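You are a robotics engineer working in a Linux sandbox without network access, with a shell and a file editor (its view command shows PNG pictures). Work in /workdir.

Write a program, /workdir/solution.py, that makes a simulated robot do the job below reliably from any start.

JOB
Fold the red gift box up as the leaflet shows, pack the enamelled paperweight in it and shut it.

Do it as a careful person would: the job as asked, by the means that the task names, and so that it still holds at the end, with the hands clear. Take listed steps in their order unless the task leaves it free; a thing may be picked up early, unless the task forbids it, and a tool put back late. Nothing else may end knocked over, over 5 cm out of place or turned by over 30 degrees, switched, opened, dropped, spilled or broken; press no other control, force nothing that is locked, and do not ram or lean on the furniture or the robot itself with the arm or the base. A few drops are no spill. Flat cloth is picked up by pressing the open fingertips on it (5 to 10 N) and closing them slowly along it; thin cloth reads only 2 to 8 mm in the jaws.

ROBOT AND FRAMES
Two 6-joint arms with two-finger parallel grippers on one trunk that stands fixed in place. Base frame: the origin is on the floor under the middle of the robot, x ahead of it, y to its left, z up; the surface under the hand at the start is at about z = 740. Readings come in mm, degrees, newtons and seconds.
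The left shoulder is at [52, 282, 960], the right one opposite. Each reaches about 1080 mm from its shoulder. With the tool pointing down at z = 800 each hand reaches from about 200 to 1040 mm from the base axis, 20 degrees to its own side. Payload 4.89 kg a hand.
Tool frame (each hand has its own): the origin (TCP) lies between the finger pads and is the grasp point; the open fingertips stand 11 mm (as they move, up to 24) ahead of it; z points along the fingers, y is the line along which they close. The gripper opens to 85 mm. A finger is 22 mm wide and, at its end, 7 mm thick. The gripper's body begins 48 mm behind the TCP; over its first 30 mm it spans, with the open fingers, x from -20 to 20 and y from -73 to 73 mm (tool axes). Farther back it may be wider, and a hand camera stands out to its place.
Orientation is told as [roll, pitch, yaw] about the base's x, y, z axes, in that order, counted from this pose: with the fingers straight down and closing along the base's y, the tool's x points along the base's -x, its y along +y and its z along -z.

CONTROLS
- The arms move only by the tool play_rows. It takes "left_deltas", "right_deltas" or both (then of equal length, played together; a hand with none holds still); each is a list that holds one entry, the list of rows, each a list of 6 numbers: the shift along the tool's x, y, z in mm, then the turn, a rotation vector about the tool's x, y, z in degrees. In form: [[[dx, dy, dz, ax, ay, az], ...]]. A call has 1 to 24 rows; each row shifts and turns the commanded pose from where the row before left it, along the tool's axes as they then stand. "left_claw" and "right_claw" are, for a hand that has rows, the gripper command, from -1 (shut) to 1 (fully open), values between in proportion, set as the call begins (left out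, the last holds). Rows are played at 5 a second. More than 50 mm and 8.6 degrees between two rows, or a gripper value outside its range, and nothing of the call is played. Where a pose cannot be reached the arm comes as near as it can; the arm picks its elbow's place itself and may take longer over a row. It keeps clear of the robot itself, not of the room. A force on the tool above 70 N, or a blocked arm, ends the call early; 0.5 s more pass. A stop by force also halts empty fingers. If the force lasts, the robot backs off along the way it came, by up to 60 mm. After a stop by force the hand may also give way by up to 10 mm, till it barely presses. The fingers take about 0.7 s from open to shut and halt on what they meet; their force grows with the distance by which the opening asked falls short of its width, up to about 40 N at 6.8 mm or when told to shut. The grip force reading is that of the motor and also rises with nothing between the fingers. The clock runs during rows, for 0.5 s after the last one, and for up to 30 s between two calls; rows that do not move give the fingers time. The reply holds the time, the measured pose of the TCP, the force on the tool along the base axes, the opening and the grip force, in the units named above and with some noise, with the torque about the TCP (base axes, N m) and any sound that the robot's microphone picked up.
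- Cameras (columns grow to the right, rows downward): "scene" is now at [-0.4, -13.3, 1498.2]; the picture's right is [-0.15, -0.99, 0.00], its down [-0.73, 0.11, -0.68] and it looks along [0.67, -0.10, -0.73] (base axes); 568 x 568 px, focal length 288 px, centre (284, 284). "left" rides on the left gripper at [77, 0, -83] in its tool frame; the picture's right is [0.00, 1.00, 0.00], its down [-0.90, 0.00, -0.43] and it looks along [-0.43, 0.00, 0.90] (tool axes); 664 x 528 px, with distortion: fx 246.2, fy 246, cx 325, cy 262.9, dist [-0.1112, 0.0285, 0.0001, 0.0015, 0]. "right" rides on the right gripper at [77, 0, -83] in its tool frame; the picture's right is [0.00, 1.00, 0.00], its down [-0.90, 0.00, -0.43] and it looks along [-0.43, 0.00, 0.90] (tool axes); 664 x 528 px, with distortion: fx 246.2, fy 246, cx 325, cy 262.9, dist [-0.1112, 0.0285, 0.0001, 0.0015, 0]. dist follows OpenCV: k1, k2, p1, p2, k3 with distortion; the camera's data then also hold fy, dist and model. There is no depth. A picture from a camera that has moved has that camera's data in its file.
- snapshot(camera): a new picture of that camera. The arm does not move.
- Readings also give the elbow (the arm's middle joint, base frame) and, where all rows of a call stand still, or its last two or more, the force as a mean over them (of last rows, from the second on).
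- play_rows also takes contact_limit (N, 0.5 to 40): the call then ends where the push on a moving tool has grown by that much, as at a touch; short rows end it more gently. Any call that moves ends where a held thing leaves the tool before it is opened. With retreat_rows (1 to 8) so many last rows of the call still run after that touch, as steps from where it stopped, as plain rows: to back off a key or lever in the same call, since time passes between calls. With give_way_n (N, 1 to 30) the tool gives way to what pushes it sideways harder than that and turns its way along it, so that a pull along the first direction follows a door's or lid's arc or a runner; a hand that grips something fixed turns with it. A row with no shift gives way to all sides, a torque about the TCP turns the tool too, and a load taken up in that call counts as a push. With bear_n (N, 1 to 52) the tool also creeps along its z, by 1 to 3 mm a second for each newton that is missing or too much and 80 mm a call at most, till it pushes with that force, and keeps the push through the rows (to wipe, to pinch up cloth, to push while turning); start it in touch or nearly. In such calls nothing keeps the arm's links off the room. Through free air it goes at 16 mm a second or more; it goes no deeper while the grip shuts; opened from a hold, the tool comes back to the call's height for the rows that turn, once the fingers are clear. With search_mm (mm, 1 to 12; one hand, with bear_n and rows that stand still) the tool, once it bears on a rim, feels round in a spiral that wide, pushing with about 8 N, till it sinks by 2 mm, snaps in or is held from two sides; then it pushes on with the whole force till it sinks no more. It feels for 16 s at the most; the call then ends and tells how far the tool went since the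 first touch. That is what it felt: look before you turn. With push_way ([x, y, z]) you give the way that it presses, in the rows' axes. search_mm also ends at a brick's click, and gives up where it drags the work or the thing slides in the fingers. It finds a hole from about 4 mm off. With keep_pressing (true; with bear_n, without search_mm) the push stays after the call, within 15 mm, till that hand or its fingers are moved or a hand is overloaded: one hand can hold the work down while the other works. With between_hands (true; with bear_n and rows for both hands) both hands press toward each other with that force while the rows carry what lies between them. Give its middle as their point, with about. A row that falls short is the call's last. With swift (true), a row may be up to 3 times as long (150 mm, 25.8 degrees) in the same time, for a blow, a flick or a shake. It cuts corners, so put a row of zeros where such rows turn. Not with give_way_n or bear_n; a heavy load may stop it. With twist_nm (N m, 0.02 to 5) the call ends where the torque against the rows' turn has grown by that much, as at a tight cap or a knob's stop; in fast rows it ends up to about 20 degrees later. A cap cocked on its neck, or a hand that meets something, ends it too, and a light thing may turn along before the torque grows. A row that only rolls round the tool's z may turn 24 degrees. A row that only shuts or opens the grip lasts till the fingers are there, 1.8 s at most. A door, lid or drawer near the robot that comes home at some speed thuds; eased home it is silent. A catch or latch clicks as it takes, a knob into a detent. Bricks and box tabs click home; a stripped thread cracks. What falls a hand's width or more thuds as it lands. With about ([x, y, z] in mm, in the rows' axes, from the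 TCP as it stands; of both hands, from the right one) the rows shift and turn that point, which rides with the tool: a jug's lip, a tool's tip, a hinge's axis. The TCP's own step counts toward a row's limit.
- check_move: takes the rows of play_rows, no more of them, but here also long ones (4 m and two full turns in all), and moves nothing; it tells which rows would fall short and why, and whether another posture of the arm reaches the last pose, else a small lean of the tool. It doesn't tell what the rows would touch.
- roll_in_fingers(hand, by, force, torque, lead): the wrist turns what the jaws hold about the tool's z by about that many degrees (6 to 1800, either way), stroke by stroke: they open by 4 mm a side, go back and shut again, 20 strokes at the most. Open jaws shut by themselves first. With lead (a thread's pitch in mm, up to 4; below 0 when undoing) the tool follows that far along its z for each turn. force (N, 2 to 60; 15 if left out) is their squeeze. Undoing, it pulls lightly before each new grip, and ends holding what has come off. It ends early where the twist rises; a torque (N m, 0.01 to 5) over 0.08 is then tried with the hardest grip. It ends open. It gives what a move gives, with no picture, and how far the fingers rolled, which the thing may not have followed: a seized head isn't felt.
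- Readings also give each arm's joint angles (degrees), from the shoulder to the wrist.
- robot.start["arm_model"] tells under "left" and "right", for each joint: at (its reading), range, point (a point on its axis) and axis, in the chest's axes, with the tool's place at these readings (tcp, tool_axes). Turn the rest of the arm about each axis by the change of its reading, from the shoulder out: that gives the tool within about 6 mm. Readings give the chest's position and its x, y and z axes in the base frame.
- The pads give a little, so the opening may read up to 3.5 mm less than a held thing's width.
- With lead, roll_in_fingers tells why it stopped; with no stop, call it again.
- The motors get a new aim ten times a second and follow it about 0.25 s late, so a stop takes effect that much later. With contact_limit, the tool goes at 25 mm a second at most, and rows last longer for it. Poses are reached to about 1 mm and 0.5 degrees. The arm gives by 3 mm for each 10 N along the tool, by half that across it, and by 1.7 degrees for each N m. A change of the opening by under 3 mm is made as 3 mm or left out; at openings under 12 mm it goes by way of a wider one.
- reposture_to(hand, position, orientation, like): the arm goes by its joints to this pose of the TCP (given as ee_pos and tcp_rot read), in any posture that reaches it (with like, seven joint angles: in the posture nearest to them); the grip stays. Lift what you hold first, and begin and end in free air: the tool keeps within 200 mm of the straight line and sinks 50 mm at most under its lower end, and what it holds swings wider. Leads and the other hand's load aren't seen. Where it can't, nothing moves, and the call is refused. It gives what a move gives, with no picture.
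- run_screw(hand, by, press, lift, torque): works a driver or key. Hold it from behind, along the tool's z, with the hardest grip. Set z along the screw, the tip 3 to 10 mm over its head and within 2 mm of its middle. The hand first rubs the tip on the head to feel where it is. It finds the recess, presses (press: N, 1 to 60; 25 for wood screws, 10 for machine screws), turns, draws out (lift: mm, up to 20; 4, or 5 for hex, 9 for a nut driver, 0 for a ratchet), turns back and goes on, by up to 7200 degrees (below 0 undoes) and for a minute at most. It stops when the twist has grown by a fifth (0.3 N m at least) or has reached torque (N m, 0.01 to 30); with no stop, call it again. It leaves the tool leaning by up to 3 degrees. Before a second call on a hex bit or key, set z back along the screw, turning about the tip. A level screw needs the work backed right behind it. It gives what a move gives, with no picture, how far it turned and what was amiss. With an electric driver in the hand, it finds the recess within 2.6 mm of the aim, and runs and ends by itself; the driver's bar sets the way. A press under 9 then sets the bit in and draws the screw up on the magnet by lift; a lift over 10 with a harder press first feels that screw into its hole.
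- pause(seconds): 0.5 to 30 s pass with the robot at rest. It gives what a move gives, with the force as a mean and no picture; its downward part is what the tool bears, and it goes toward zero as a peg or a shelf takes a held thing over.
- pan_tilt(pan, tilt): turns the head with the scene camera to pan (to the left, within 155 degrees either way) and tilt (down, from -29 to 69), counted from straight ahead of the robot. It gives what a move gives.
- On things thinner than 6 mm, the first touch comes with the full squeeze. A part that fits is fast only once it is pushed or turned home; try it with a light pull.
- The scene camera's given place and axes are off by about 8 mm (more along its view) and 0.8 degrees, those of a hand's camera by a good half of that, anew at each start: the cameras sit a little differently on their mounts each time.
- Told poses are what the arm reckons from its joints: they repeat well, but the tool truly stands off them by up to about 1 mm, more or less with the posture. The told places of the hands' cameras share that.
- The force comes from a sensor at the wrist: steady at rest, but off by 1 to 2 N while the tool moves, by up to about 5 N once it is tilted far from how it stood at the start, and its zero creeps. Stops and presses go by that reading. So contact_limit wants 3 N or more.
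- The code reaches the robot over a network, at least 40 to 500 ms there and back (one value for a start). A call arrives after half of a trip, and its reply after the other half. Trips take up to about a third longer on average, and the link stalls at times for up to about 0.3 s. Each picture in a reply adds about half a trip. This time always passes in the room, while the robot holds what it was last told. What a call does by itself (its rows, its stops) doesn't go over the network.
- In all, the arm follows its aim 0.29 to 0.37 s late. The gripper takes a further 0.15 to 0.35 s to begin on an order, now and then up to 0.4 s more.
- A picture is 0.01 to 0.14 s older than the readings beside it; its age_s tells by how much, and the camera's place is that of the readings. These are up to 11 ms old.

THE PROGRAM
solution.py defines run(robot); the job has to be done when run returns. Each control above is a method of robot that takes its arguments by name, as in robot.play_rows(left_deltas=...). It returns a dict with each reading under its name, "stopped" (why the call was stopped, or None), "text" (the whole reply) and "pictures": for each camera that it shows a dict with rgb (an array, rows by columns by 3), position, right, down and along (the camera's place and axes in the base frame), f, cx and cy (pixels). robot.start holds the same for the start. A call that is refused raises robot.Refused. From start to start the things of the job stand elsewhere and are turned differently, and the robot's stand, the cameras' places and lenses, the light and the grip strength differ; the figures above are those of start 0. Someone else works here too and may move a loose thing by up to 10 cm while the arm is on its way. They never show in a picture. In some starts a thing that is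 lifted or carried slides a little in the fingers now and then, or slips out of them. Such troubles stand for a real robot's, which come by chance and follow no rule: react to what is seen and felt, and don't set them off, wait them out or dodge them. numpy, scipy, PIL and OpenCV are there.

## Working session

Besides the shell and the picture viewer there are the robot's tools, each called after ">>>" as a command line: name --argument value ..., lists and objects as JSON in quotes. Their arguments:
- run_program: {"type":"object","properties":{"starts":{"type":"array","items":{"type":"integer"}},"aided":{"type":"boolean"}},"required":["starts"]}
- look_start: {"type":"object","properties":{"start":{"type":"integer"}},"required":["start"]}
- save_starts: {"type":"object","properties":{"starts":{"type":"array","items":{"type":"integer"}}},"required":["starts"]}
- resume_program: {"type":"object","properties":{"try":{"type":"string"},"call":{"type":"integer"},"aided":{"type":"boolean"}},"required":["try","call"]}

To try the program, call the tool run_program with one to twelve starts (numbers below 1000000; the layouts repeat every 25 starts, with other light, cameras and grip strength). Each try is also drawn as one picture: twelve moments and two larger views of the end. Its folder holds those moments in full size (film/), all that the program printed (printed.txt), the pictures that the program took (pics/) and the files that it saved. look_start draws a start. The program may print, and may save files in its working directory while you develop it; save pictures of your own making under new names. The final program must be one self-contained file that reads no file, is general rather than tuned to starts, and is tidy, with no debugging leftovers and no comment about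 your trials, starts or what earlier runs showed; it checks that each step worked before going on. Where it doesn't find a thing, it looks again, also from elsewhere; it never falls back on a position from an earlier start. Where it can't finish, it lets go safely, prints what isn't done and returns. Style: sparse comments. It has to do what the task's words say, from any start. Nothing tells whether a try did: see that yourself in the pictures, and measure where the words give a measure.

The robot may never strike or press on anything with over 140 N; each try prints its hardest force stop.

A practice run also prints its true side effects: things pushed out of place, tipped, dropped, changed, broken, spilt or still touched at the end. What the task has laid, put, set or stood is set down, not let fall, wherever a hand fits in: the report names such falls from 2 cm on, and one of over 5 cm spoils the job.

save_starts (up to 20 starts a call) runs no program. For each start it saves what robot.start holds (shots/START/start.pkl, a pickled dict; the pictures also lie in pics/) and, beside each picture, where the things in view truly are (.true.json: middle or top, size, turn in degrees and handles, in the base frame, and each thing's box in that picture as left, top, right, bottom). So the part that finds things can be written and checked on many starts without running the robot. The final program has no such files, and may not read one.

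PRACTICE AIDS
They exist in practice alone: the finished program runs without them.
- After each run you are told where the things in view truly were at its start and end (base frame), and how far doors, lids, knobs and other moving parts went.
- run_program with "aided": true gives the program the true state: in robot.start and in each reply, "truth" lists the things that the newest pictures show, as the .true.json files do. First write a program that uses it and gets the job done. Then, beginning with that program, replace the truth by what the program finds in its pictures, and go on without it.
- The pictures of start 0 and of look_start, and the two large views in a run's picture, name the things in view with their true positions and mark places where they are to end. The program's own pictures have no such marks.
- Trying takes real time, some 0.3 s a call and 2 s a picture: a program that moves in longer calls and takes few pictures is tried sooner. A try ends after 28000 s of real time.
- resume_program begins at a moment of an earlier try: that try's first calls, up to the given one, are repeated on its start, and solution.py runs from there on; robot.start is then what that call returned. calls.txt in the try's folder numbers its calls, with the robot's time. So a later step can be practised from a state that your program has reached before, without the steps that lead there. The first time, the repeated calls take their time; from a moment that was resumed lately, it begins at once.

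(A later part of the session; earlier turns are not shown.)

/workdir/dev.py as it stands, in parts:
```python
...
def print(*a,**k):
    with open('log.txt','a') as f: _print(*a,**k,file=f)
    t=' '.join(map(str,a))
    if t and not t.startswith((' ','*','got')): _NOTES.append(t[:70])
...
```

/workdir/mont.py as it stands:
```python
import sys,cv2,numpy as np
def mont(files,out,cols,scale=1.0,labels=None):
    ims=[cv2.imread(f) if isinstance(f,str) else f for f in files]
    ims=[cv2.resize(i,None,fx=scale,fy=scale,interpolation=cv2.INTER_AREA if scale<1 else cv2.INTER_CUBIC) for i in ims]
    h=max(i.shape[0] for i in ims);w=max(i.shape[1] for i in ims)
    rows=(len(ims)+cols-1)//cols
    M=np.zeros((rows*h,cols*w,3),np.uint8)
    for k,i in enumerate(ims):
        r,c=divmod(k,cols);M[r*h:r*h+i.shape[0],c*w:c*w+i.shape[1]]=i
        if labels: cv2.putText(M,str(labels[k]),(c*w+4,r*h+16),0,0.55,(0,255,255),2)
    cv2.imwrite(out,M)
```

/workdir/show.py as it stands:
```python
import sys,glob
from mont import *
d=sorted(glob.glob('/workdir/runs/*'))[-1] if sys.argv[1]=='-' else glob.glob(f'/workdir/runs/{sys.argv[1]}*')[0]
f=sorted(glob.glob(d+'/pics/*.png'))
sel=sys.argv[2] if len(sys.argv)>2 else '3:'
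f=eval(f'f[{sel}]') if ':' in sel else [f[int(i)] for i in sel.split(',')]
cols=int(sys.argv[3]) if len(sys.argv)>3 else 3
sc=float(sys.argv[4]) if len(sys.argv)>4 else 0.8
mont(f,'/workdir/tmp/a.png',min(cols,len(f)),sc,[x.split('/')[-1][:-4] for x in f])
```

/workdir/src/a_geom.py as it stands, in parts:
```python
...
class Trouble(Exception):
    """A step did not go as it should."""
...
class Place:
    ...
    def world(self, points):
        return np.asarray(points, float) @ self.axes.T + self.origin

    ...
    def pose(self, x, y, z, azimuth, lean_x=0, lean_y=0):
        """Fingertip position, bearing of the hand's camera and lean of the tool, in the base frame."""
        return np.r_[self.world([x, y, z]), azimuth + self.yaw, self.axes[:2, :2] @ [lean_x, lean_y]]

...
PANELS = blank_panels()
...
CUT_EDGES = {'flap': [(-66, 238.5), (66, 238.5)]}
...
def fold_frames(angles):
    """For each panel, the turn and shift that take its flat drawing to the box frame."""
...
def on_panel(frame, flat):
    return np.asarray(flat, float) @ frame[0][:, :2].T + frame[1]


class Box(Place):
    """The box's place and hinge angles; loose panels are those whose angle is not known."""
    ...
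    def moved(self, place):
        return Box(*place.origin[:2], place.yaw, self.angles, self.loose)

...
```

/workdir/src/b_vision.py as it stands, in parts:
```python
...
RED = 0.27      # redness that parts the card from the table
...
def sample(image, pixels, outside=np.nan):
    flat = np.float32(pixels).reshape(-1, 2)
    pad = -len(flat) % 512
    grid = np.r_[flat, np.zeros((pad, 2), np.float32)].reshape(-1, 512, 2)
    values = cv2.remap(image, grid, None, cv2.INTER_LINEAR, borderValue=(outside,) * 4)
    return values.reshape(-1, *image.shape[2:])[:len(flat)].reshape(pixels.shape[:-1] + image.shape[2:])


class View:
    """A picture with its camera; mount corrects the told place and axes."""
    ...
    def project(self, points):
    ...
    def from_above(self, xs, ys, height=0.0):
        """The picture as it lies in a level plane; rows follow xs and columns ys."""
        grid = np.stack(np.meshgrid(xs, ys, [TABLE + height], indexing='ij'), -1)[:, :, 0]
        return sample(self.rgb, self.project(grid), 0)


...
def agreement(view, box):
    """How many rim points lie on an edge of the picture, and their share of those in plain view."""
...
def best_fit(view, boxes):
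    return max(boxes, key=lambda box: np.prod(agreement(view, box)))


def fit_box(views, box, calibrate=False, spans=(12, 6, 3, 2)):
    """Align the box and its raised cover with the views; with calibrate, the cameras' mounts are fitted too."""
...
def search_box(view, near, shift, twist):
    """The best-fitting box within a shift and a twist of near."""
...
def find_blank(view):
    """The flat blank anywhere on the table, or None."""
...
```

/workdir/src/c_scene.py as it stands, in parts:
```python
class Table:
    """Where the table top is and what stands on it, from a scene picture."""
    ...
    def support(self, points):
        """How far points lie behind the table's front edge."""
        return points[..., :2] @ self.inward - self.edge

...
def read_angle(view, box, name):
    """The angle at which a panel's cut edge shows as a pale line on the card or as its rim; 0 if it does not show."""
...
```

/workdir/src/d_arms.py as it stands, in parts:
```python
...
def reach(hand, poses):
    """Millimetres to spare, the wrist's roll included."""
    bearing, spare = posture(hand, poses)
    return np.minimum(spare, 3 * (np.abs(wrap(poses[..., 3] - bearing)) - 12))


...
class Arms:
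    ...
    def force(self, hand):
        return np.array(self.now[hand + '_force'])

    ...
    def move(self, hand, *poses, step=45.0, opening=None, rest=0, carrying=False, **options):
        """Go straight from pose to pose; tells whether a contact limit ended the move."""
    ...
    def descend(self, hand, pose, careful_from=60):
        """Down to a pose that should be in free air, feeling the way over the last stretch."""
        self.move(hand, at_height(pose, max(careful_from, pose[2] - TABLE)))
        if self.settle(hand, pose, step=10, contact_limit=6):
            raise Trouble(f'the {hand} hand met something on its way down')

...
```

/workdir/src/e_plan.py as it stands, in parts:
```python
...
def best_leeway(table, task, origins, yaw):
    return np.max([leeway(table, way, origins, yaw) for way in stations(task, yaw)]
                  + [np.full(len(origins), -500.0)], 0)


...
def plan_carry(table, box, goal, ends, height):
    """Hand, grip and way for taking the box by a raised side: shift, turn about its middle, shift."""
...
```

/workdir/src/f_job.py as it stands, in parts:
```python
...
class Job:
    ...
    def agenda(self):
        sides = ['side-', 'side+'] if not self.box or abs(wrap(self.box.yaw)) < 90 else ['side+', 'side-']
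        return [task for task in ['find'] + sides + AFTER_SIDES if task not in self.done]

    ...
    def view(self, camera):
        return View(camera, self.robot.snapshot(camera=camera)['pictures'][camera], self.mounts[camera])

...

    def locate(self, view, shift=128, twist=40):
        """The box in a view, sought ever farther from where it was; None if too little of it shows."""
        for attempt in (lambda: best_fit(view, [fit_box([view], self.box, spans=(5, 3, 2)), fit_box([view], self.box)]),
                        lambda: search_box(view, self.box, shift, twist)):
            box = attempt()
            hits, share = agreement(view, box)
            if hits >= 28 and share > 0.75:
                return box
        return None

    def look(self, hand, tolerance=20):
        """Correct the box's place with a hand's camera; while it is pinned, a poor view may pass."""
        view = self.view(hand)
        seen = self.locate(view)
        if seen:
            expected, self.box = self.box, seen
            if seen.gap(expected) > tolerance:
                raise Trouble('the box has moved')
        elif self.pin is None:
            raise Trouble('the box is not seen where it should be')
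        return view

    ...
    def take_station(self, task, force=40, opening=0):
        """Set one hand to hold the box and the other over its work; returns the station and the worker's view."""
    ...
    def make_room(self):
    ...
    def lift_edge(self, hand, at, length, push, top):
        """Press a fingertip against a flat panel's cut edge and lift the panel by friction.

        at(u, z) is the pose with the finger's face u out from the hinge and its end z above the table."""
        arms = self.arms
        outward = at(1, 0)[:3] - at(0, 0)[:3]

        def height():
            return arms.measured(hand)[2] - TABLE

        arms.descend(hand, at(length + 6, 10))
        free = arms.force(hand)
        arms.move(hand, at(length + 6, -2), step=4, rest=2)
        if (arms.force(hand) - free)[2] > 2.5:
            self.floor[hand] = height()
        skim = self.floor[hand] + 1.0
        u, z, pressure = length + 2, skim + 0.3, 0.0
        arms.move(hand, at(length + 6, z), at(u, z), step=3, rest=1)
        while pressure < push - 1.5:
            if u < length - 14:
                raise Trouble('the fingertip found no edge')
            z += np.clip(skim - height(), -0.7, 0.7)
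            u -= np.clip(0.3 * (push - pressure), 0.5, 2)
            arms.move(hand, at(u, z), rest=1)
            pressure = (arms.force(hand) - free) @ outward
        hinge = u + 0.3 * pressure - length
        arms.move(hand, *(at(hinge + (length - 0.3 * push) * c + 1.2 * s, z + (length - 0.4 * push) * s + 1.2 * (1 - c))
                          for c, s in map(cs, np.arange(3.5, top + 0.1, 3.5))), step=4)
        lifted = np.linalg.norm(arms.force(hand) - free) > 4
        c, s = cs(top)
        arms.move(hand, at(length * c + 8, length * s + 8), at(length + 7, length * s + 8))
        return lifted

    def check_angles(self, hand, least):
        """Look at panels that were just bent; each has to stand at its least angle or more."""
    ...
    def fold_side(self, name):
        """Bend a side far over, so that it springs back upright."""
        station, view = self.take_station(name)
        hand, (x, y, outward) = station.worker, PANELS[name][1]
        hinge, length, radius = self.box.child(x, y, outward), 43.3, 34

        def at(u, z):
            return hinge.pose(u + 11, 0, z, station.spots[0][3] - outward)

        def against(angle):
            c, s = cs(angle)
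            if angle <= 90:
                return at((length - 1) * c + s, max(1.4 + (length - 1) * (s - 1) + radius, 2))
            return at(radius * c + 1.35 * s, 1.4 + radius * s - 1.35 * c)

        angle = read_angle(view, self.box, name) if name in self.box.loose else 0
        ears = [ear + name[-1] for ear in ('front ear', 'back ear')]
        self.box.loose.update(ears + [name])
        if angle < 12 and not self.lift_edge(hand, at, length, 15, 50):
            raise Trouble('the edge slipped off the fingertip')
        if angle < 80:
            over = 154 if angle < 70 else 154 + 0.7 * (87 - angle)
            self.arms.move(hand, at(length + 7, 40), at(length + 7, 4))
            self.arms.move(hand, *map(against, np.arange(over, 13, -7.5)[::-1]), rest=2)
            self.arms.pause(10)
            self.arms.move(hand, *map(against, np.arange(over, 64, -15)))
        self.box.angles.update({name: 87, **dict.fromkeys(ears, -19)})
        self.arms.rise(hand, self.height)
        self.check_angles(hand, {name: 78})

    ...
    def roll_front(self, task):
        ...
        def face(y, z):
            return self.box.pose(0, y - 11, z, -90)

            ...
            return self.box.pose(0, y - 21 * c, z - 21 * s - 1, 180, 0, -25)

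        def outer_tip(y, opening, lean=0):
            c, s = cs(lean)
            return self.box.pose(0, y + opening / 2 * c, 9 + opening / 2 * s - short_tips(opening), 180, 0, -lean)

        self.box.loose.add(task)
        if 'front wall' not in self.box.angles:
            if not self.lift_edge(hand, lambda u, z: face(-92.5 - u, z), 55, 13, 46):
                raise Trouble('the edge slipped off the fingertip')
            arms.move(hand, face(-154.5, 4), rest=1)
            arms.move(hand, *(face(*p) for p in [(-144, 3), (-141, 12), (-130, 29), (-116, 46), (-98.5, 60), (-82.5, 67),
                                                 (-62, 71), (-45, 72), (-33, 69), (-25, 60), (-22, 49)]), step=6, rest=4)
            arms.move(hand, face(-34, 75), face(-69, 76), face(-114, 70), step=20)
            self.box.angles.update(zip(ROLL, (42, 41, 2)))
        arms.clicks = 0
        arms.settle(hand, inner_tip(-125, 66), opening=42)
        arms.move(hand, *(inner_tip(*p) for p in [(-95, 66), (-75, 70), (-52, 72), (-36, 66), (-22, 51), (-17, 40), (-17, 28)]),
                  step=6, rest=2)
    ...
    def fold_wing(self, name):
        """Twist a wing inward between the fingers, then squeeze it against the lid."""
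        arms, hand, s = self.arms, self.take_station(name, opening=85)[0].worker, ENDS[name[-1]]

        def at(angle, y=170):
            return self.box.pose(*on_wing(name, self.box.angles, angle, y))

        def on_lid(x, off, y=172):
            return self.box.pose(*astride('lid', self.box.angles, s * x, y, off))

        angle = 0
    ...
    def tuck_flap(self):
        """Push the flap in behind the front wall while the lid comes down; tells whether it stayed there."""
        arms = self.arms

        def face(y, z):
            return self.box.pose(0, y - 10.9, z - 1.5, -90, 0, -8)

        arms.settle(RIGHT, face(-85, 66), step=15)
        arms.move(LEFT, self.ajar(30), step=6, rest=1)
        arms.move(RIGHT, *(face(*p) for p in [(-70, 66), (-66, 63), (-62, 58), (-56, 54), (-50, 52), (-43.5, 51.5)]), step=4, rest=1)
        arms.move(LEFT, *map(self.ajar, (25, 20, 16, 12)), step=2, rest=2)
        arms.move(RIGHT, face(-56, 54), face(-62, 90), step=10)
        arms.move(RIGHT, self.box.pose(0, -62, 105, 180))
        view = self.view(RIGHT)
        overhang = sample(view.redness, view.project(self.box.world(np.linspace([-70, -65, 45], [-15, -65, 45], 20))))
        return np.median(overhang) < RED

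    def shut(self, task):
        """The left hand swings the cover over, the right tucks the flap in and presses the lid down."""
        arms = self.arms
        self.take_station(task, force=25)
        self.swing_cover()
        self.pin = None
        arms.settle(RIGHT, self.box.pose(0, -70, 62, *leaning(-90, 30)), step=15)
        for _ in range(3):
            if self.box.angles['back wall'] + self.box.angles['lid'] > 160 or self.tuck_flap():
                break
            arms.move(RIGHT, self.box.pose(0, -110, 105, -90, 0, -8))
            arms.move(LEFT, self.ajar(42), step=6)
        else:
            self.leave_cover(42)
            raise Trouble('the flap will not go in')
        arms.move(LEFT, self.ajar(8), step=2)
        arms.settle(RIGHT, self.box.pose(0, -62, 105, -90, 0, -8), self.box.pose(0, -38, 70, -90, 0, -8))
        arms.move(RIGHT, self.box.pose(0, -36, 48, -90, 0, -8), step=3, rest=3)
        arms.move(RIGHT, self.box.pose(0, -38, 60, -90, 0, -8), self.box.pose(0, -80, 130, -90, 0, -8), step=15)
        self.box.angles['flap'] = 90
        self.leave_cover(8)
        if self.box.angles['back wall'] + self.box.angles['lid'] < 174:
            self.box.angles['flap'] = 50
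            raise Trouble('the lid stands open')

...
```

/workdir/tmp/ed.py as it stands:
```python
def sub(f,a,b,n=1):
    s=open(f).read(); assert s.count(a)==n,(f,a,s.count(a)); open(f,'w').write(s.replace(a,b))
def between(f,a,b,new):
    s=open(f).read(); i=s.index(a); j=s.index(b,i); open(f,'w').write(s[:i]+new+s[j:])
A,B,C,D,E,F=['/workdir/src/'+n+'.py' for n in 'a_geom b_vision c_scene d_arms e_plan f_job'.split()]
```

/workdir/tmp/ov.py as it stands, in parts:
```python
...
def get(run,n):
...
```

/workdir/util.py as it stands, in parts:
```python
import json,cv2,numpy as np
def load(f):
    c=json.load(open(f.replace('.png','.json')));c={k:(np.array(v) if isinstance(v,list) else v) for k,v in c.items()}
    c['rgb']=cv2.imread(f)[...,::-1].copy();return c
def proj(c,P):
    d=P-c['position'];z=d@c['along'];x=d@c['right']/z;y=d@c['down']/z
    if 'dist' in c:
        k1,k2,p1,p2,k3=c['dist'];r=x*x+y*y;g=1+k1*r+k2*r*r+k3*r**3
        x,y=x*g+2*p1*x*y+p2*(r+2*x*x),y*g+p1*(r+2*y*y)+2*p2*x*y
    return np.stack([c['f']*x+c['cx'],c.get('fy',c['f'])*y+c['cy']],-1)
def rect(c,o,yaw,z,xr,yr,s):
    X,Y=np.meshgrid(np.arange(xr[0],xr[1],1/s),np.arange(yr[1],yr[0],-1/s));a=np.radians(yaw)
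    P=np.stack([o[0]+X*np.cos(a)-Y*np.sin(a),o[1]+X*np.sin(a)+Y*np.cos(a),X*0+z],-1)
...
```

```bash
cd /workdir && python3 - <<'E'
import sys; sys.path.insert(0,'/workdir/tmp')
from ov import *
ims=[]
for run,n,name in (('051_start1',241,'wing+'),('043_start12',137,'side-')):
    v,b,k,pic=get(run,n)
    im=cv2.resize(np.uint8(v.rgb[...,::-1]),None,fx=1.3,fy=1.3)
    for a,c in ((k['truth'][name]['now'],(0,255,0)),(read_angle(v,b,name),(255,255,0))):
        p=v.project(b.world(on_panel(fold_frames({**b.angles,name:a})[name],np.array(CUT_EDGES[name]))))
        for q in p: cv2.circle(im,tuple(np.int32((q+.5)*1.3)),2,c,-1)
    ims.append(im); print(b.angles['back wall'] if 'back wall' in b.angles else '',k['truth']['back wall']['now'],b.angles.get('lid'),k['truth']['lid']['now'])
mont(ims,'tmp/a.png',2,1.0)
E
grep -n "wing+" runs/051_start1/log.txt | cut -c1-100;  grep "@2[34]. " runs/051_start1/log.txt
```

```text
43.717648264295974 46.9 1.001942118914344 -1.6
 -0.2 None 0.1
210:* wing+ [469.6-532] box[684.  54.]-0 est s+=90 w+=106 | true fw=89 wt=83 iw=96 bw=47 l=-2 fl=-1 
      @230 l [ 96.4 123.7  97.1] F[-0.3  6.6  3.1] w3 bw=44 l=1 fl=-1 w+=64
      @231 l [ 96.9 123.7  96.8] F[ 2.8  1.7 -1.2] w24 
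      @232 l [ 97.5 161.3 134.4] F[ 3.2  1.5 -1.1] w24 
      @233 l [129.5 139.8  80.7] F[ 5.1  2.4 -1.8] w40 
      @234 l [ 87.1 140.8  80.4] F[ 9.1  1.7 -2.9] w40 w+=124
      @235 l [ 86.9 141.3  81.2] F[ 7.6  3.2 -0.4] w21 bw=38 fl=3
      @236 l [ 65.8 137.   90.8] F[18.2  9.3  2.7] w20 bw=47 l=-2 fl=-4 w+=138
      @237 l [ 64.7 138.6  88.9] F[13.   8.   3.6] w14 fl=-6 w+=152
      @239 l [ 66.2 124.8  96.5] F[ 5.   1.1 -2.2] w70 fl=-1 w+=88
      @240 l [ 65.6 187.9 158.4] F[ 4.9  1.8 -2.2] w70 
      @242 l [ 65.6 187.8 179.8] F[ 4.6  2.3 -2.4] w70 
      @243 l [-134.7  178.7  179.9] F[ 5.1  2.1 -2.1] w85 
      @245 l [-111.7  168.7  114.9] F[ 5.1  1.2 -2.4] w50 
      @246 l [-111.1  135.7   82.1] F[ 4.5  1.4 -1.8] w50 
      @247 l [-110.4  135.4   82.6] F[ 8.2  1.4 -0.8] w3 bw=45
      @249 l [-72.3 121.7  96.3] F[0.4 1.1 0.6] w3 bw=41 l=8 fl=-7 w-=127
```

View /workdir/tmp/a.png

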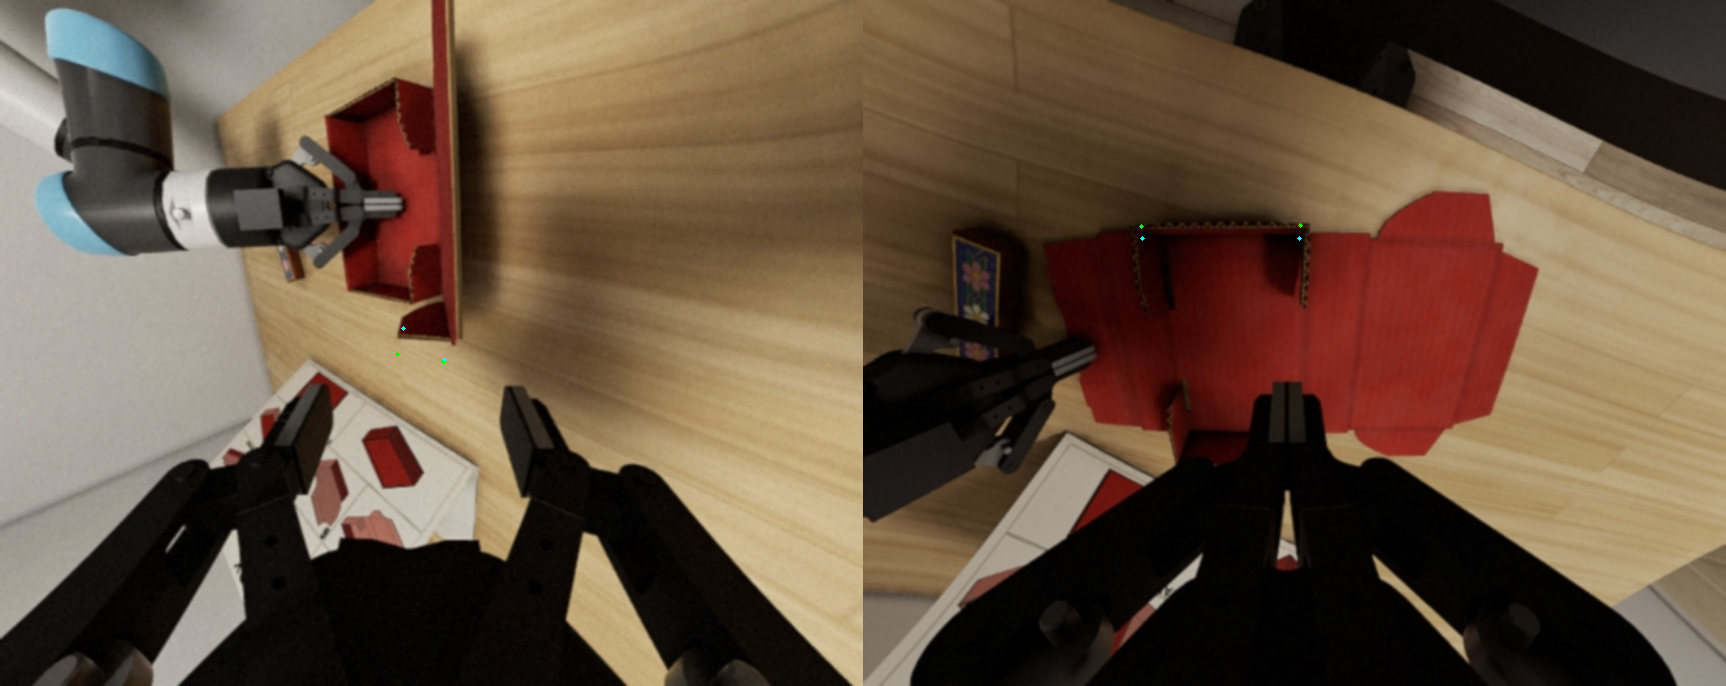

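```bash
cd /workdir && grep -A1 "^\* wing\|^\* flap\|^\* shut\|^\* pack" runs/051_start[1256]/log.txt | grep -v "^--" | sed 's/| true.*//; s/runs.051_//; s/.log.txt//' | cut -c1-260; python3 tmp/ov.py 051_start1 241
```

```text
start1:* wing+ [469.6-532] box[684.  54.]-0 est s+=90 w+=106 
start1-     r217:159/0.98 d1 err[0.5 0.1]-0.1 bw-1 l+1 ; l224:82/0.83 d3 err[0.8 2.1]-0.1 bw-1 l+1 ; l241:55/0.41 d0 err[3.4 1.8]-5.3 bw-3 l+3
start1:* wing- [531.6-580] box[686.  54.]2 est s-=90 w-=96 
start1-     l244:135/0.96 d13 err[0.3 2.1]-0.4 bw-2 l+2 ; l262:138/0.93 d10 err[0.4 1.9]-0.2 bw-2 l+3
start1:* flap [580.4-609] box[685.  52.]2 est bw=31 l=15 fl=57 
start1-     l265:73/0.81 d1 err[0.1 1.8]0.1 bw-3 l+4 ; l276:50/0.98 d2 err[0.7 0.1]-0.4 bw+0 l+3
start1:* pack [609.3-671] box[685.  52.]3 est  
start1-     r297:106/0.83 d2 err[ 0.7 -0.4]0.3 bw+3 l-5 ; r314:111/0.90 d0 err[ 0.7 -0.6]0.1 bw+3 l-5
start1:* shut [671.2-738] box[685.  49.]2 est bw=85 l=92 
start1-     r316:127/0.95 d1 err[0.5 0.5]-0.0 bw+4 l-7 ; l323:105/0.91 d1 err[0.1 0.4]-0.1 bw-0 l-0 ; r345:92/0.92 d4 err[ 0.3 -0.9]0.0 bw-44 l-92
start2:* wing+ [458.3-520] box[700.  61.]-4 est s+=90 w+=94 
start2-     r216:154/0.97 d2 err[ 0.5 -1.4]0.3 bw-2 l+2 ; l223:75/0.88 d1 err[ 0.5 -0.7]0.4 bw-1 l+1 ; l241:136/0.91 d1 err[0.3 0.1]0.6 bw+0 l+1
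start2:* wing- [519.9-567] box[702.  61.]-7 est s-=90 w-=96 
start2-     l244:188/0.97 d1 err[0.1 1.1]0.4 bw-4 l+6 ; l262:161/0.91 d7 err[0.7 0.5]-0.0 bw-4 l+5
start2:* flap [566.8-595] box[701.  61.]-7 est bw=38 l=2 fl=57 
start2-     l265:139/0.93 d2 err[0.3 0.9]0.5 bw-3 l+5 ; l276:49/1.00 d2 err[-0.1  0.8]-0.1 bw-2 l+4
start2:* pack [595.0-635] box[699.  59.]-6 est  
start2-     r298:128/0.98 d5 err[-0.3 -1.3]0.9 bw+3 l-4
start2:* pack [642.9-695] box[698.  59.]-6 est  
start2-     r324:118/0.98 d5 err[-0.  -1.5]0.9 bw+2 l-3 ; r342:120/0.95 d1 err[-0.4 -1.4]0.7 bw+2 l-3
start2:* shut [695.3-762] box[699.  55.]-7 est bw=85 l=93 
start2-     r344:141/0.97 d2 err[ 0.6 -0.4]0.6 bw+4 l-8 ; l351:133/0.98 d1 err[0.5 0.4]0.5 bw-1 l+2 ; r374:83/0.90 d7 err[ 0.1 -1.4]0.8 bw-49 l-91
start5:* wing+ [480.4-544] box[703.  24.]0 est s+=90 w+=94 
start5-     r214:150/0.97 d2 err[ 0.4 -0.5]0.3 bw-3 l+3 ; l221:83/0.85 d2 err[ 0.9 -0.6]-0.1 bw-2 l+3 ; l239:117/0.91 d3 err[0.7 1.2]0.5 bw-1 l+3
start5:* wing- [544.1-590] box[704.  23.]-1 est s-=90 w-=93 
start5-     l242:186/0.94 d2 err[1.2 0.2]0.2 bw-5 l+6 ; l259:146/0.96 d2 err[1.  0.2]0.1 bw-5 l+7
start5:* flap [590.3-618] box[704.  22.]-0 est bw=41 l=0 fl=57 
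start5-     l262:133/0.94 d2 err[ 1.9 -0.7]0.7 bw-2 l+2 ; l273:51/1.00 d2 err[ 2.4 -0.5]0.0 bw-0 l+2
start5:* pack [618.4-682] box[703.  21.]0 est  
start5-     r294:121/0.96 d3 err[ 0.4 -0.5]1.0 bw+2 l-4 ; r311:116/0.96 d0 err[ 0.7 -1. ]0.4 bw+3 l-6
start5:* shut [682.2-772] box[703.  18.]0 est bw=85 l=92 
start5-     r313:135/0.98 d2 err[-0.2  0. ]0.3 bw+2 l-4 ; l320:128/0.97 d3 err[ 1.4 -0.5]-0.4 bw-4 l+4 ; r352:87/0.90 d6 err[ 0.8 -1.4]0.5 bw-49 l-88
start6:* wing+ [468.0-531] box[680.  46.]5 est s+=90 w+=86 
start6-     r214:183/0.96 d1 err[ 0.8 -1.7]-0.0 bw-3 l+3 ; l221:78/0.83 d2 err[0.7 0.1]0.0 bw-0 l+1 ; l238:131/0.91 d14 err[0.6 1. ]-0.4 bw+1 l-1
start6:* wing- [531.1-580] box[684.  45.]3 est s-=90 w-=93 
start6-     l241:187/0.94 d2 err[-0.  0.]0.1 bw-2 l+3 ; l259:147/0.94 d8 err[0.3 0. ]0.0 bw-1 l+1
start6:* flap [579.9-609] box[685.  44.]3 est bw=32 l=15 fl=57 
start6-     l262:104/0.91 d1 err[0.5 0.4]0.5 bw+0 l-1 ; l273:53/1.00 d2 err[ 0.9 -0.7]-0.8 bw+3 l-2
start6:* pack [608.8-673] box[685.  44.]4 est  
start6-     r294:119/0.95 d3 err[ 1.4 -0.4]0.5 bw+2 l-3 ; r311:122/0.95 d1 err[ 1.1 -0.6]0.1 bw+4 l-7
start6:* shut [672.6-743] box[685.  40.]3 est bw=85 l=92 
start6-     r313:170/0.91 d2 err[ 0.9 -1.3]-0.3 bw+3 l-5 ; l320:116/0.99 d1 err[ 0.8 -0.9]-0.5 bw-2 l+2 ; r343:75/0.90 d5 err[ 1.3 -2.2]0.5 bw-46 l-90
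/workdir/runs/051_start1/pics/282_left.png (np.int64(55), np.float64(0.41044776119402987)) {'side+': 90, 'front ear+': 90, 'back ear+': 92, 'side-': 90, 'front ear-': 90, 'back ear-': 92, 'front wall': 90, 'wall top': 88, 'inner wall': 92, 'back wall': 44, 'lid': 1, 'wing+': 90} {'wing+'}
[-3.3  0.5  0. ] 5.1 (np.int64(107), np.float64(0.7482517482517482))
[-3.3  0.5  0. ] 5.2 (np.int64(83), np.float64(0.8645833333333334))
```

View /workdir/tmp/a.png

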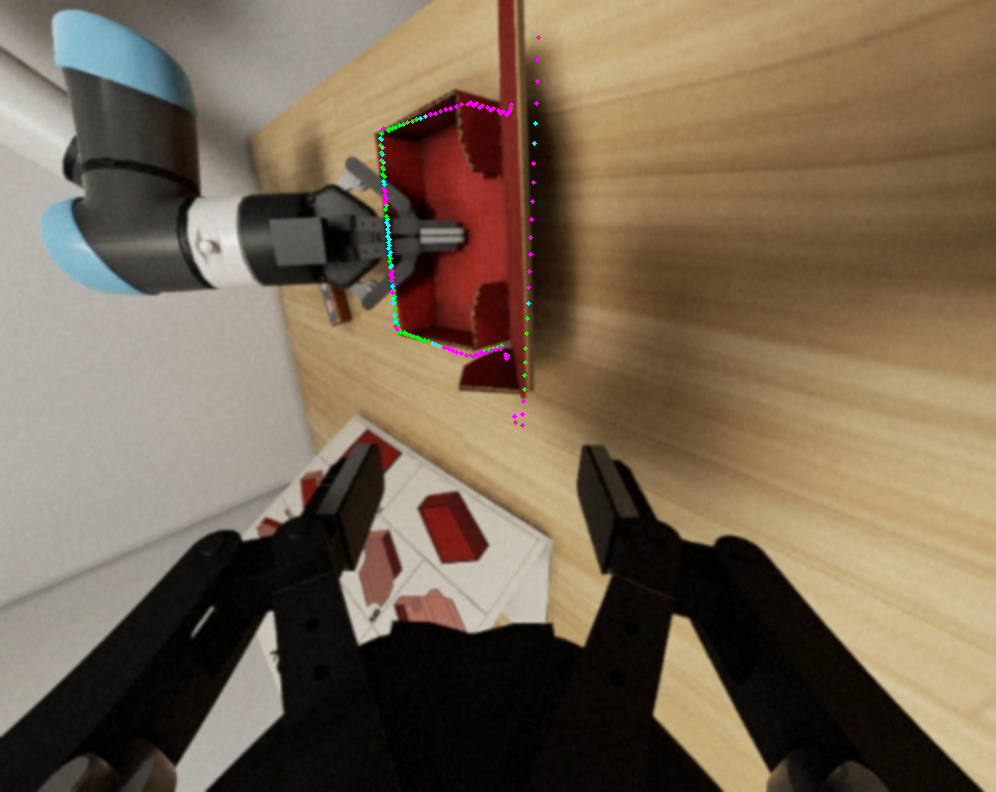

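```bash
cd /workdir && sed -n '/^\* flap/,$p' runs/051_start2/log.txt | cut -c1-150 | sed 's/| true.*//' | head -60; echo; sed -n '/^\* pack/,$p' runs/051_start5/log.txt | cut -c1-150 | sed 's/| true.*//'
```

```text
* flap [566.8-595] box[701.  61.]-7 est bw=38 l=2 fl=57 
     l265:139/0.93 d2 err[0.3 0.9]0.5 bw-3 l+5 ; l276:49/1.00 d2 err[-0.1  0.8]-0.1 bw-2 l+4
      @277 r [ -1.6  10.8 160.2] F[ 0.5  1.3 -0.4] w0 
      @278 l [-304.8  273.9  291.3] F[-0.1  0.6 -0.9] w85 
      @279 r [-217.5 -459.2  291.3] F[-0.1  0.8 -0.3] w0 
   weight scene [ 838. -209.] (array([ 4.8, -3.2]), 3)
      @281 l [-84.9 325.5 199.7] F[ 0.  -0.2 -0.8] w85 
      @282 r [ 169.  -252.   129.5] F[-0.2  0.3  0.1] w76 
   weight right [ 833. -208.] (array([-0.1, -1.9]), 0)
      @284 r [ 163.7 -251.3   60.6] F[-0.1  0.3  0.4] w76 
   weight right [ 833. -207.] (array([-0.4, -0.9]), 0)
      @286 r [ 162.6 -250.8   44.8] F[-0.1 -0.   0.1] w76 
   weight right [ 833. -207.] (array([-0.4, -0.9]), 0)
      @288 r [ 163.6 -250.7   45. ] F[0.3 0.2 0.3] w64 
      @289 r [ 163.6 -250.7   45. ] F[0.1 0.4 0.3] w64 
      @290 r [ 163.4 -250.5    3.9] F[0.3 0.3 0.4] w64 
      @291 r [ 163.4 -250.2    4. ] F[-0.   0.2  0.5] w42 
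      @292 r [  -0.6 -140.8   16. ] F[ 0.5  0.3 -2.1] w42 pw[683. -78. 763.]
      @293 r [  -0.2 -140.8    4.3] F[-0.1  0.2 -1.5] w42 pw[684. -78. 751.]
      @294 r [  -0.3 -140.9    4.4] F[-0.1  0.3  0.4] w60 
      @295 r [  -0.3 -141.   109.6] F[0.3 0.2 0. ] w60 
      @296 r [  -0.5 -140.8  180.1] F[ 0.1  0.5 -0.1] w60 
      @297 r [ -0.1 -40.6 179.9] F[-0.1  0.6  0. ] w76 
      @299 r [  -1.3 -136.6  130.5] F[-0.4  0.7 -0.4] w76 
   weight right [684. -80.] (array([-0.4, -1.6]), 1)
      @301 r [  -0.2 -140.3   60. ] F[0.3 0.6 0.5] w76 pw[ 721. -115.  751.]
   weight right [ 721. -116.] (array([-0.9,  0.3]), 0)
* pack [595.0-635] box[699.  59.]-6 est  
     r298:128/0.98 d5 err[-0.3 -1.3]0.9 bw+3 l-4
pack: the paperweight has moved
      @303 r [   0.5 -140.   179.7] F[ 0.4  0.4 -0.2] w76 pw[ 751. -144.  751.]
      @304 l [-300.6  283.3  289.8] F[-0.1 -0.1 -0.9] w85 
      @305 r [-222.4 -454.5  290.5] F[0.  0.6 0.4] w76 
   survey [698.  56.] -7 err[-0.8 -3.7]-0.1
   weight scene [ 754. -148.] (array([ 3.1, -3.7]), 1)
      @308 r [  81.8 -196.6  130.8] F[ 0.1  0.3 -0.2] w76 
   weight right [ 750. -144.] (array([-0.5, -0.3]), 1)
      @310 r [  77.3 -192.5   60.1] F[-0.3  0.2  0.3] w76 
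   weight right [ 750. -144.] (array([-0.5, -0.3]), 0)
      @312 r [  77.5 -192.5   44.7] F[-0.2  0.1  0.4] w76 
   weight right [ 750. -144.] (array([-0.5, -0.3]), 0)
      @314 r [  76.7 -193.3   44.7] F[-0.1  0.3 -0.1] w64 
      @315 r [  76.6 -193.3   44.6] F[-0.2  0.4 -0.2] w64 
      @316 r [  76.8 -193.5    3.8] F[0.1 0.4 0.1] w64 
      @317 r [  76.7 -193.3    4.1] F[-0.3  0.5 -0.4] w42 
      @318 r [  -0.  -139.7   16.6] F[ 0.2  0.1 -1.6] w42 pw[682. -82. 763.]
      @319 r [   0.9 -139.7    4.4] F[-0.3  0.5 -1.7] w42 pw[682. -82. 751.]
      @320 r [  -0.2 -140.2    4.4] F[ 0.   0.  -0.2] w60 
      @321 r [  -0.2 -139.9  109.6] F[ 0.4  0.5 -0.4] w60 
      @322 r [  -0.  -139.8  179.7] F[-0.   0.3 -0.6] w60 
      @323 r [  0.2 -40.2 180.6] F[-0.1  0.1  0. ] w76 
      @325 l [-79.9 326.4 198.9] F[-0.7 -0.1 -0.8] w85 
      @326 r [  -4.3 -142.2  129.9] F[-0.   0.4  0.1] w76 
   weight right [683. -83.] (array([ 1.5, -0.8]), 1)
      @328 r [  -1.5 -142.3   60.2] F[ 0.3  0.1 -0.8] w76 
   weight right [682. -83.] (array([ 0.5, -0.6]), 1)
      @330 r [  -2.8 -142.2   45.5] F[-0.   0.3 -0.2] w76 
   weight right [682. -83.] (array([ 0.5, -0.6]), 1)
      @332 r [  -2.6 -142.2   44.7] F[-0.2 -0.1  0.2] w64 
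      @333 r [  -2.6 -142.2   44.7] F[-0.2  0.2  0. ] w64 

* pack [618.4-682] box[703.  21.]0 est  
     r294:121/0.96 d3 err[ 0.4 -0.5]1.0 bw+2 l-4 ; r311:116/0.96 d0 err[ 0.7 -1. ]0.4 bw+3 l-6
      @312 r [  0.4 -58.6 179.9] F[ 0.5  0.5 -0.6] w0 
      @314 r [ -0.6 -57.8  60. ] F[ 0.5 -0.4 -0.6] w0 
      @315 r [ -0.3 -57.6  56.3] F[0.  0.4 0. ] w0 
      @316 r [  0.6 -57.8  48.4] F[ 0.7 -0.5 -0.3] w0 
      @317 r [  1.3 -58.4  43.9] F[-4.7 -2.5 22.1] w0 
      @318 r [  1.3 -59.6  43.5] F[-0.3 -0.9 24.2] w0 
      @319 l [ -0.3 229.1 179.8] F[ 0.6 -0.1 -1.3] w0 
      @321 l [  0.1 197.4  46.2] F[ 0.9  0.1 -1.4] w60 
      @323 l [-0.  32.5 68.2] F[ 1.4  2.6 -0.4] w60 fw=91 bw=91 l=45
      @324 r [ -1.8 -68.9  50.2] F[0.5 0.5 0. ] w0 l=43 pw[701.  16. 754.]
      @325 r [ -0.3 -96.1  64.1] F[-0.   0.1  0.2] w0 
      @326 l [ 0.4 32.3 51.5] F[1.2 0.6 1.4] w60 l=55
      @327 r [  0.5 -55.9  48.7] F[ 0.4 -4.3  0.2] w0 l=51 fl=96
      @328 l [ 0.4 32.8 36. ] F[0.5 2.4 6.5] w60 bw=87 l=75 fl=113
      @329 r [  0.2 -72.8  88.1] F[ 0.3 -0.2  0.6] w0 l=78 fl=94
      @330 r [  0.1 -61.5 104.6] F[ 0.7  0.1 -0.3] w0 
      @332 r [  -0.  -109.2  105.2] F[ 0.5 -0.1  0.4] w0 
      @333 l [ 0.5 32.4 67.9] F[ 0.2  0.5 -1.9] w60 bw=78 l=60 fl=64 be+=89
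      @334 r [  0.1 -94.8  64.7] F[ 0.2 -0.3  0.3] w0 
      @335 l [ 0.1 31.9 51.9] F[0.9 0.1 1.1] w60 bw=82 l=66 be+=92 w+=94
      @336 r [  0.1 -55.9  48.9] F[ 0.4 -3.8  0.6] w0 fl=91 be+=89
      @337 l [ 0.7 32.2 35.9] F[ 0.6 -0.2  4. ] w60 bw=85 l=79 fl=100 w-=90 pw[701.  20. 754.]
      @338 r [ -0.2 -73.4  88. ] F[0.4 0.1 0. ] w0 fl=92
      @339 r [ -0.1 -62.8 104.7] F[0.4 0.1 0.5] w0 
      @341 l [ 0.7 32.  31.8] F[ 1.4 -0.7  2.6] w60 l=84
      @342 r [  0.2 -38.3  70. ] F[-0.2 -0.3  0.2] w0 
      @343 r [ -0.1 -35.7  47.7] F[ 0.8 -0.5  2.8] w0 bw=87 l=93 fl=87
      @344 r [  0.1 -80.3 129.3] F[-0.1  0.2  0.7] w0 
      @345 l [ 0.3 40.2 38.4] F[ 0.7  0.  -1.6] w60 
      @346 l [  0.5 153.1 139.7] F[ 0.6 -0.3 -1.9] w60 
      @347 l [  0.1 152.7 180.7] F[ 0.9  0.2 -1.9] w60 
      @348 l [-52.9 333.9 199.6] F[-0.4 -0.6 -0.4] w60 
      @350 r [ -0.3 -80.1 179.4] F[ 0.5 -0.2 -0.3] w0 
      @351 r [-69.8 -40.  180. ] F[-0.2 -0.2  0.3] w85 
* shut [682.2-772] box[703.  18.]0 est bw=85 l=92 
     r313:135/0.98 d2 err[-0.2  0. ]0.3 bw+2 l-4 ; l320:128/0.97 d3 err[ 1.4 -0.5]-0.4 bw-4 l+4 ; r352:87/0.90 d6 err[ 0.8 -1.4]0.5 bw-49 l-88
```

```bash
cd /workdir && ls runs/051_start5/pics | tail -5; python3 show.py 051_start5 -3,-2,-1 3 0.9
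```

```text
378_right.png
388_right.json
388_right.png
400_right.json
400_right.png
```

View /workdir/tmp/a.png

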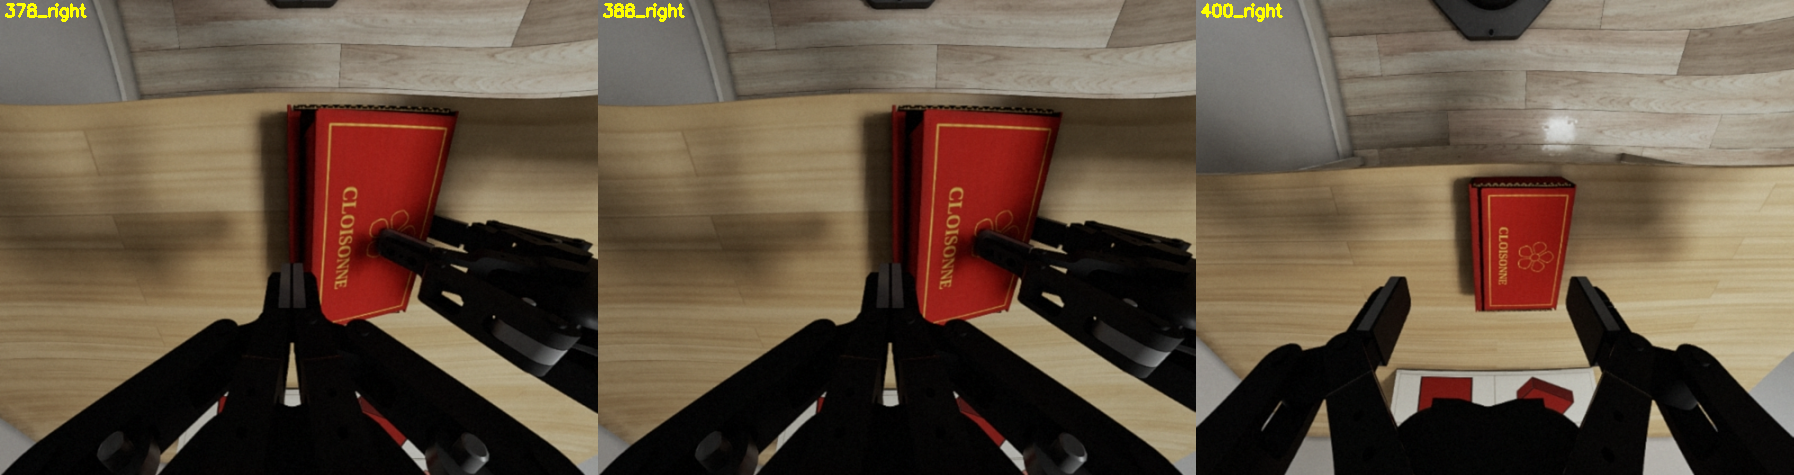

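```bash
cd /workdir && python3 - <<'E'
import sys; sys.path.insert(0,'tmp')
from ed import *
between(F,"        overhang = sample(","    def shut(self",'''        lines = self.box.world([[(x, y, 45) for y in range(-85, -45)] for x in (-88, -60, -40, -20)])
        corner, *middle = (sample(view.redness, view.project(lines)) > RED).argmax(1)
        return np.median(middle) > corner - 5

''')
between(F,"    def locate(self","    def look(self",'''    def locate(self, view, shift=128, twist=40):
        """The box in a view, sought ever farther from where it was; None if too little of it shows."""
        def fits(box):
            hits, share = agreement(view, box)
            return hits >= 28 and share > 0.75

        near = [fit_box([view], self.box, spans=spans) for spans in ((5, 3, 2), (12, 6, 3, 2), (16, 12, 8, 5, 3, 2))]
        found = list(filter(fits, near)) or list(filter(fits, [search_box(view, self.box, shift, twist)]))
        return best_fit(view, found) if found else None

''')
between(F,"        arms.descend(hand, at(length + 6, 10))","        hinge = u + 0.3",'''        arms.descend(hand, at(length + 6, 4.5))
        free = arms.force(hand)
        arms.move(hand, at(length + 6, -1.8), step=1, rest=2)
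        if (arms.force(hand) - free)[2] > 2.5:
            self.floor[hand] = height()
        skim = self.floor[hand] + 0.9
        u, z, pressure, retakes = length + 2, skim + 0.3, 0.0, 3
        arms.move(hand, at(length + 6, z), at(u, z), step=3, rest=1)
        while pressure < push - 1.5:
            if u < length - 14:
                arms.move(hand, at(u + 3, 8), at(length + 7, 8))
                raise Trouble('the fingertip found no edge')
            if pressure > 2.5 and height() > skim + 0.45 and retakes:
                u, retakes = u + 0.3 * pressure + 0.7, retakes - 1
            else:
                u -= np.clip(0.3 * (push - pressure), 0.5, 2)
            z += np.clip(0.7 * (skim - height()), -0.6, 0.6)
            arms.move(hand, at(u, z), rest=1)
            pressure = (arms.force(hand) - free) @ outward
''')
sub(F,'''        angle = read_angle(view, self.box, name) if name in self.box.loose else 0
        ears = [ear + name[-1] for ear in ('front ear', 'back ear')]
        self.box.loose.update(ears + [name])
        if angle < 12 and not self.lift_edge(hand, at, length, 15, 50):
            raise Trouble('the edge slipped off the fingertip')
''','''        angle = read_angle(view, self.box, name) if name in self.box.loose else 0
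        ears = [ear + name[-1] for ear in ('front ear', 'back ear')]
        self.box.loose.update(ears + [name])
        if angle < 35:
            self.lift_edge(hand, at, length, 15, 50)
''')
sub(F,'''        arms.move(hand, at(length * c + 8, length * s + 8), at(length + 7, length * s + 8))
        return lifted
''','''        arms.move(hand, at(length * c + 8, length * s + 8), at(length + 7, length * s + 8))
        if not lifted:
            raise Trouble('the edge slipped off the fingertip')
''')
sub(F,'''            if not self.lift_edge(hand, lambda u, z: face(-92.5 - u, z), 55, 13, 46):
                raise Trouble('the edge slipped off the fingertip')
''','''            self.lift_edge(hand, lambda u, z: face(-92.5 - u, z), 55, 13, 46)
''')
sub(F,"self.take_station(name, opening=85)[0].worker","self.take_station(name, 48, 85)[0].worker",2)
E
cat > tmp/t14.py <<'E'
import sys,glob,pickle,json
src=''.join(open(f).read() for f in sorted(glob.glob('/workdir/src/[a-f]_*.py'))); exec(src)
from multiprocessing import Pool
def one(s):
    st=pickle.load(open(f'shots/{s}/start.pkl','rb'))
    v=View('scene',st['pictures']['scene'],np.zeros(6)); box=find_blank(v); table=Table(v,box)
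    job=Job.__new__(Job); job.box,job.table,job.done,job.margin=box,table,['find'],5; out=[f'{s}: {box.origin[:2].round()}{box.yaw:.0f}']
    job.let_go=lambda:None
    def carry(goal,ends):
        hand,grip,way=plan_carry(table,job.box,goal,ends,14)
        r=min(reach(hand,p.pose(*grip)) for p in [job.box]+way)
        job.box=job.box.moved(goal); out.append(f'C{goal.origin[:2].round()}{goal.yaw:.0f}(r{r:.0f})')
    def slide(goal):
        d=goal.origin-job.box.origin; d*=min(1,54/np.linalg.norm(d)); job.box=Box(*(job.box.origin+d)[:2],job.box.yaw); out.append(f'S{job.box.origin[:2].round()}')
    job.carry,job.slide=carry,slide
    while job.agenda():
        t=job.agenda()[0]
        try: job.make_room()
        except Trouble as e: out.append('!!'+str(e))
        sp=best_leeway(table,t,job.box.origin[None,:2],job.box.yaw)[0]
        if sp<10: out.append(f'{t}:{sp:.0f}')
        job.done.append(t); job.box.angles.update({'front wall':dict(zip(ROLL,(90,88,92))),'back wall':RAISED,'flap':{'flap':57}}.get(t,{t:90} if t in PANELS else {}))
    return ' '.join(out)
with Pool(4) as p:
    for l in p.map(one,[int(a) for a in sys.argv[1:]] or range(25)): print(l)
E
time python3 tmp/t14.py
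```

```text
0: [771. 137.]-39 C[672.  70.]0(r169)
1: [705.  59.]148 C[624.  40.]0(r121)
2: [813.  82.]-27 S[784.  60.] C[704.  60.]-5(r187)
3: [761. -87.]10 C[680. -30.]0(r160)
4: [729.  58.]-113 C[688.  40.]0(r17)
5: [763.  40.]-176 C[712.  50.]-10(r76)
6: [773.  49.]7 C[680.  50.]0(r184)
7: [830. 148.]6 S[800. 130.] C[696.  80.]-10(r199)
8: [856. 162.]-15 S[814. 128.] side-:5 C[712.  80.]-10(r197)
9: [795. 111.]44 C[608. 230.]-5(r148) C[592. 240.]-5(r232) front ear+:10 C[616. 240.]5(r209)
10: [788.   5.]-23 C[680.  30.]0(r160)
11: [510. 108.]-10
12: [392.   3.]16 C[464.  30.]-10(r276)
13: [827.   6.]-165 S[800.  20.] C[736.  50.]-10(r22) front ear+:6 C[752. 100.]5(r157)
14: [753.  97.]28 C[672.  70.]0(r202)
15: [685.  16.]-112 C[688.  20.]0(r70)
16: [806. 135.]58 C[728. 110.]-15(r128) side+:7 C[728.  50.]-10(r203)
17: [381. 146.]-39 S[382.  92.] C[ 456. -200.]0(r61) C[ 448. -200.]10(r237) front ear-:6 C[ 456. -210.]0(r205)
18: [457. 141.]-37 C[528. 140.]0(r215)
19: [841. -13.]-53 C[720. 100.]-15(r103) side+:9 front ear+:10 back ear+:9 back ear-:9 wing+:6
20: [759. 107.]-21 C[672.  70.]0(r169)
21: [876.  19.]128 S[832.  10.] C[744.  50.]-10(r12) C[736.  50.]-10(r204) front ear+:6 front ear-:6 C[760.  90.]15(r125)
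22: [742. -71.]-174 C[680. -30.]0(r102)
23: [765.  84.]34 C[680.  50.]0(r175)
24: [764. 105.]-118 C[696.  20.]0(r83)
real	0m30.924s
user	0m51.515s
sys	0m7.710s
```

```bash
cd /workdir && cat > tmp/t15.py <<'E'
import sys,glob,pickle,json
src=''.join(open(f).read() for f in sorted(glob.glob('/workdir/src/[a-f]_*.py'))); exec(src)
sys.path.insert(0,'/workdir'); from mont import mont
from multiprocessing import Pool
def one(s):
    st=pickle.load(open(f'shots/{s}/start.pkl','rb'))
    v=View('scene',st['pictures']['scene'],np.zeros(6)); box=find_blank(v); t=Table(v,box)
    top=np.uint8(v.from_above(t.XS,t.YS))[...,::-1].copy()
    c,_=cv2.findContours(np.uint8(t.room<=0),cv2.RETR_LIST,cv2.CHAIN_APPROX_NONE); cv2.drawContours(top,c,-1,(0,255,0),1)
    grid=np.stack(np.meshgrid(t.XS,t.YS,indexing='ij'),-1); top[np.abs(t.support(grid))<2.1]=(255,0,0)
    return top[::-1,::-1].copy()
S=[int(a) for a in sys.argv[1:]] or list(range(25))
with Pool(4) as p: ims=p.map(one,S)
mont(ims,'tmp/a.png',min(5,len(S)),1.05 if len(S)>4 else 2,S)
E
python3 tmp/t15.py
```

```text
(no output)
```

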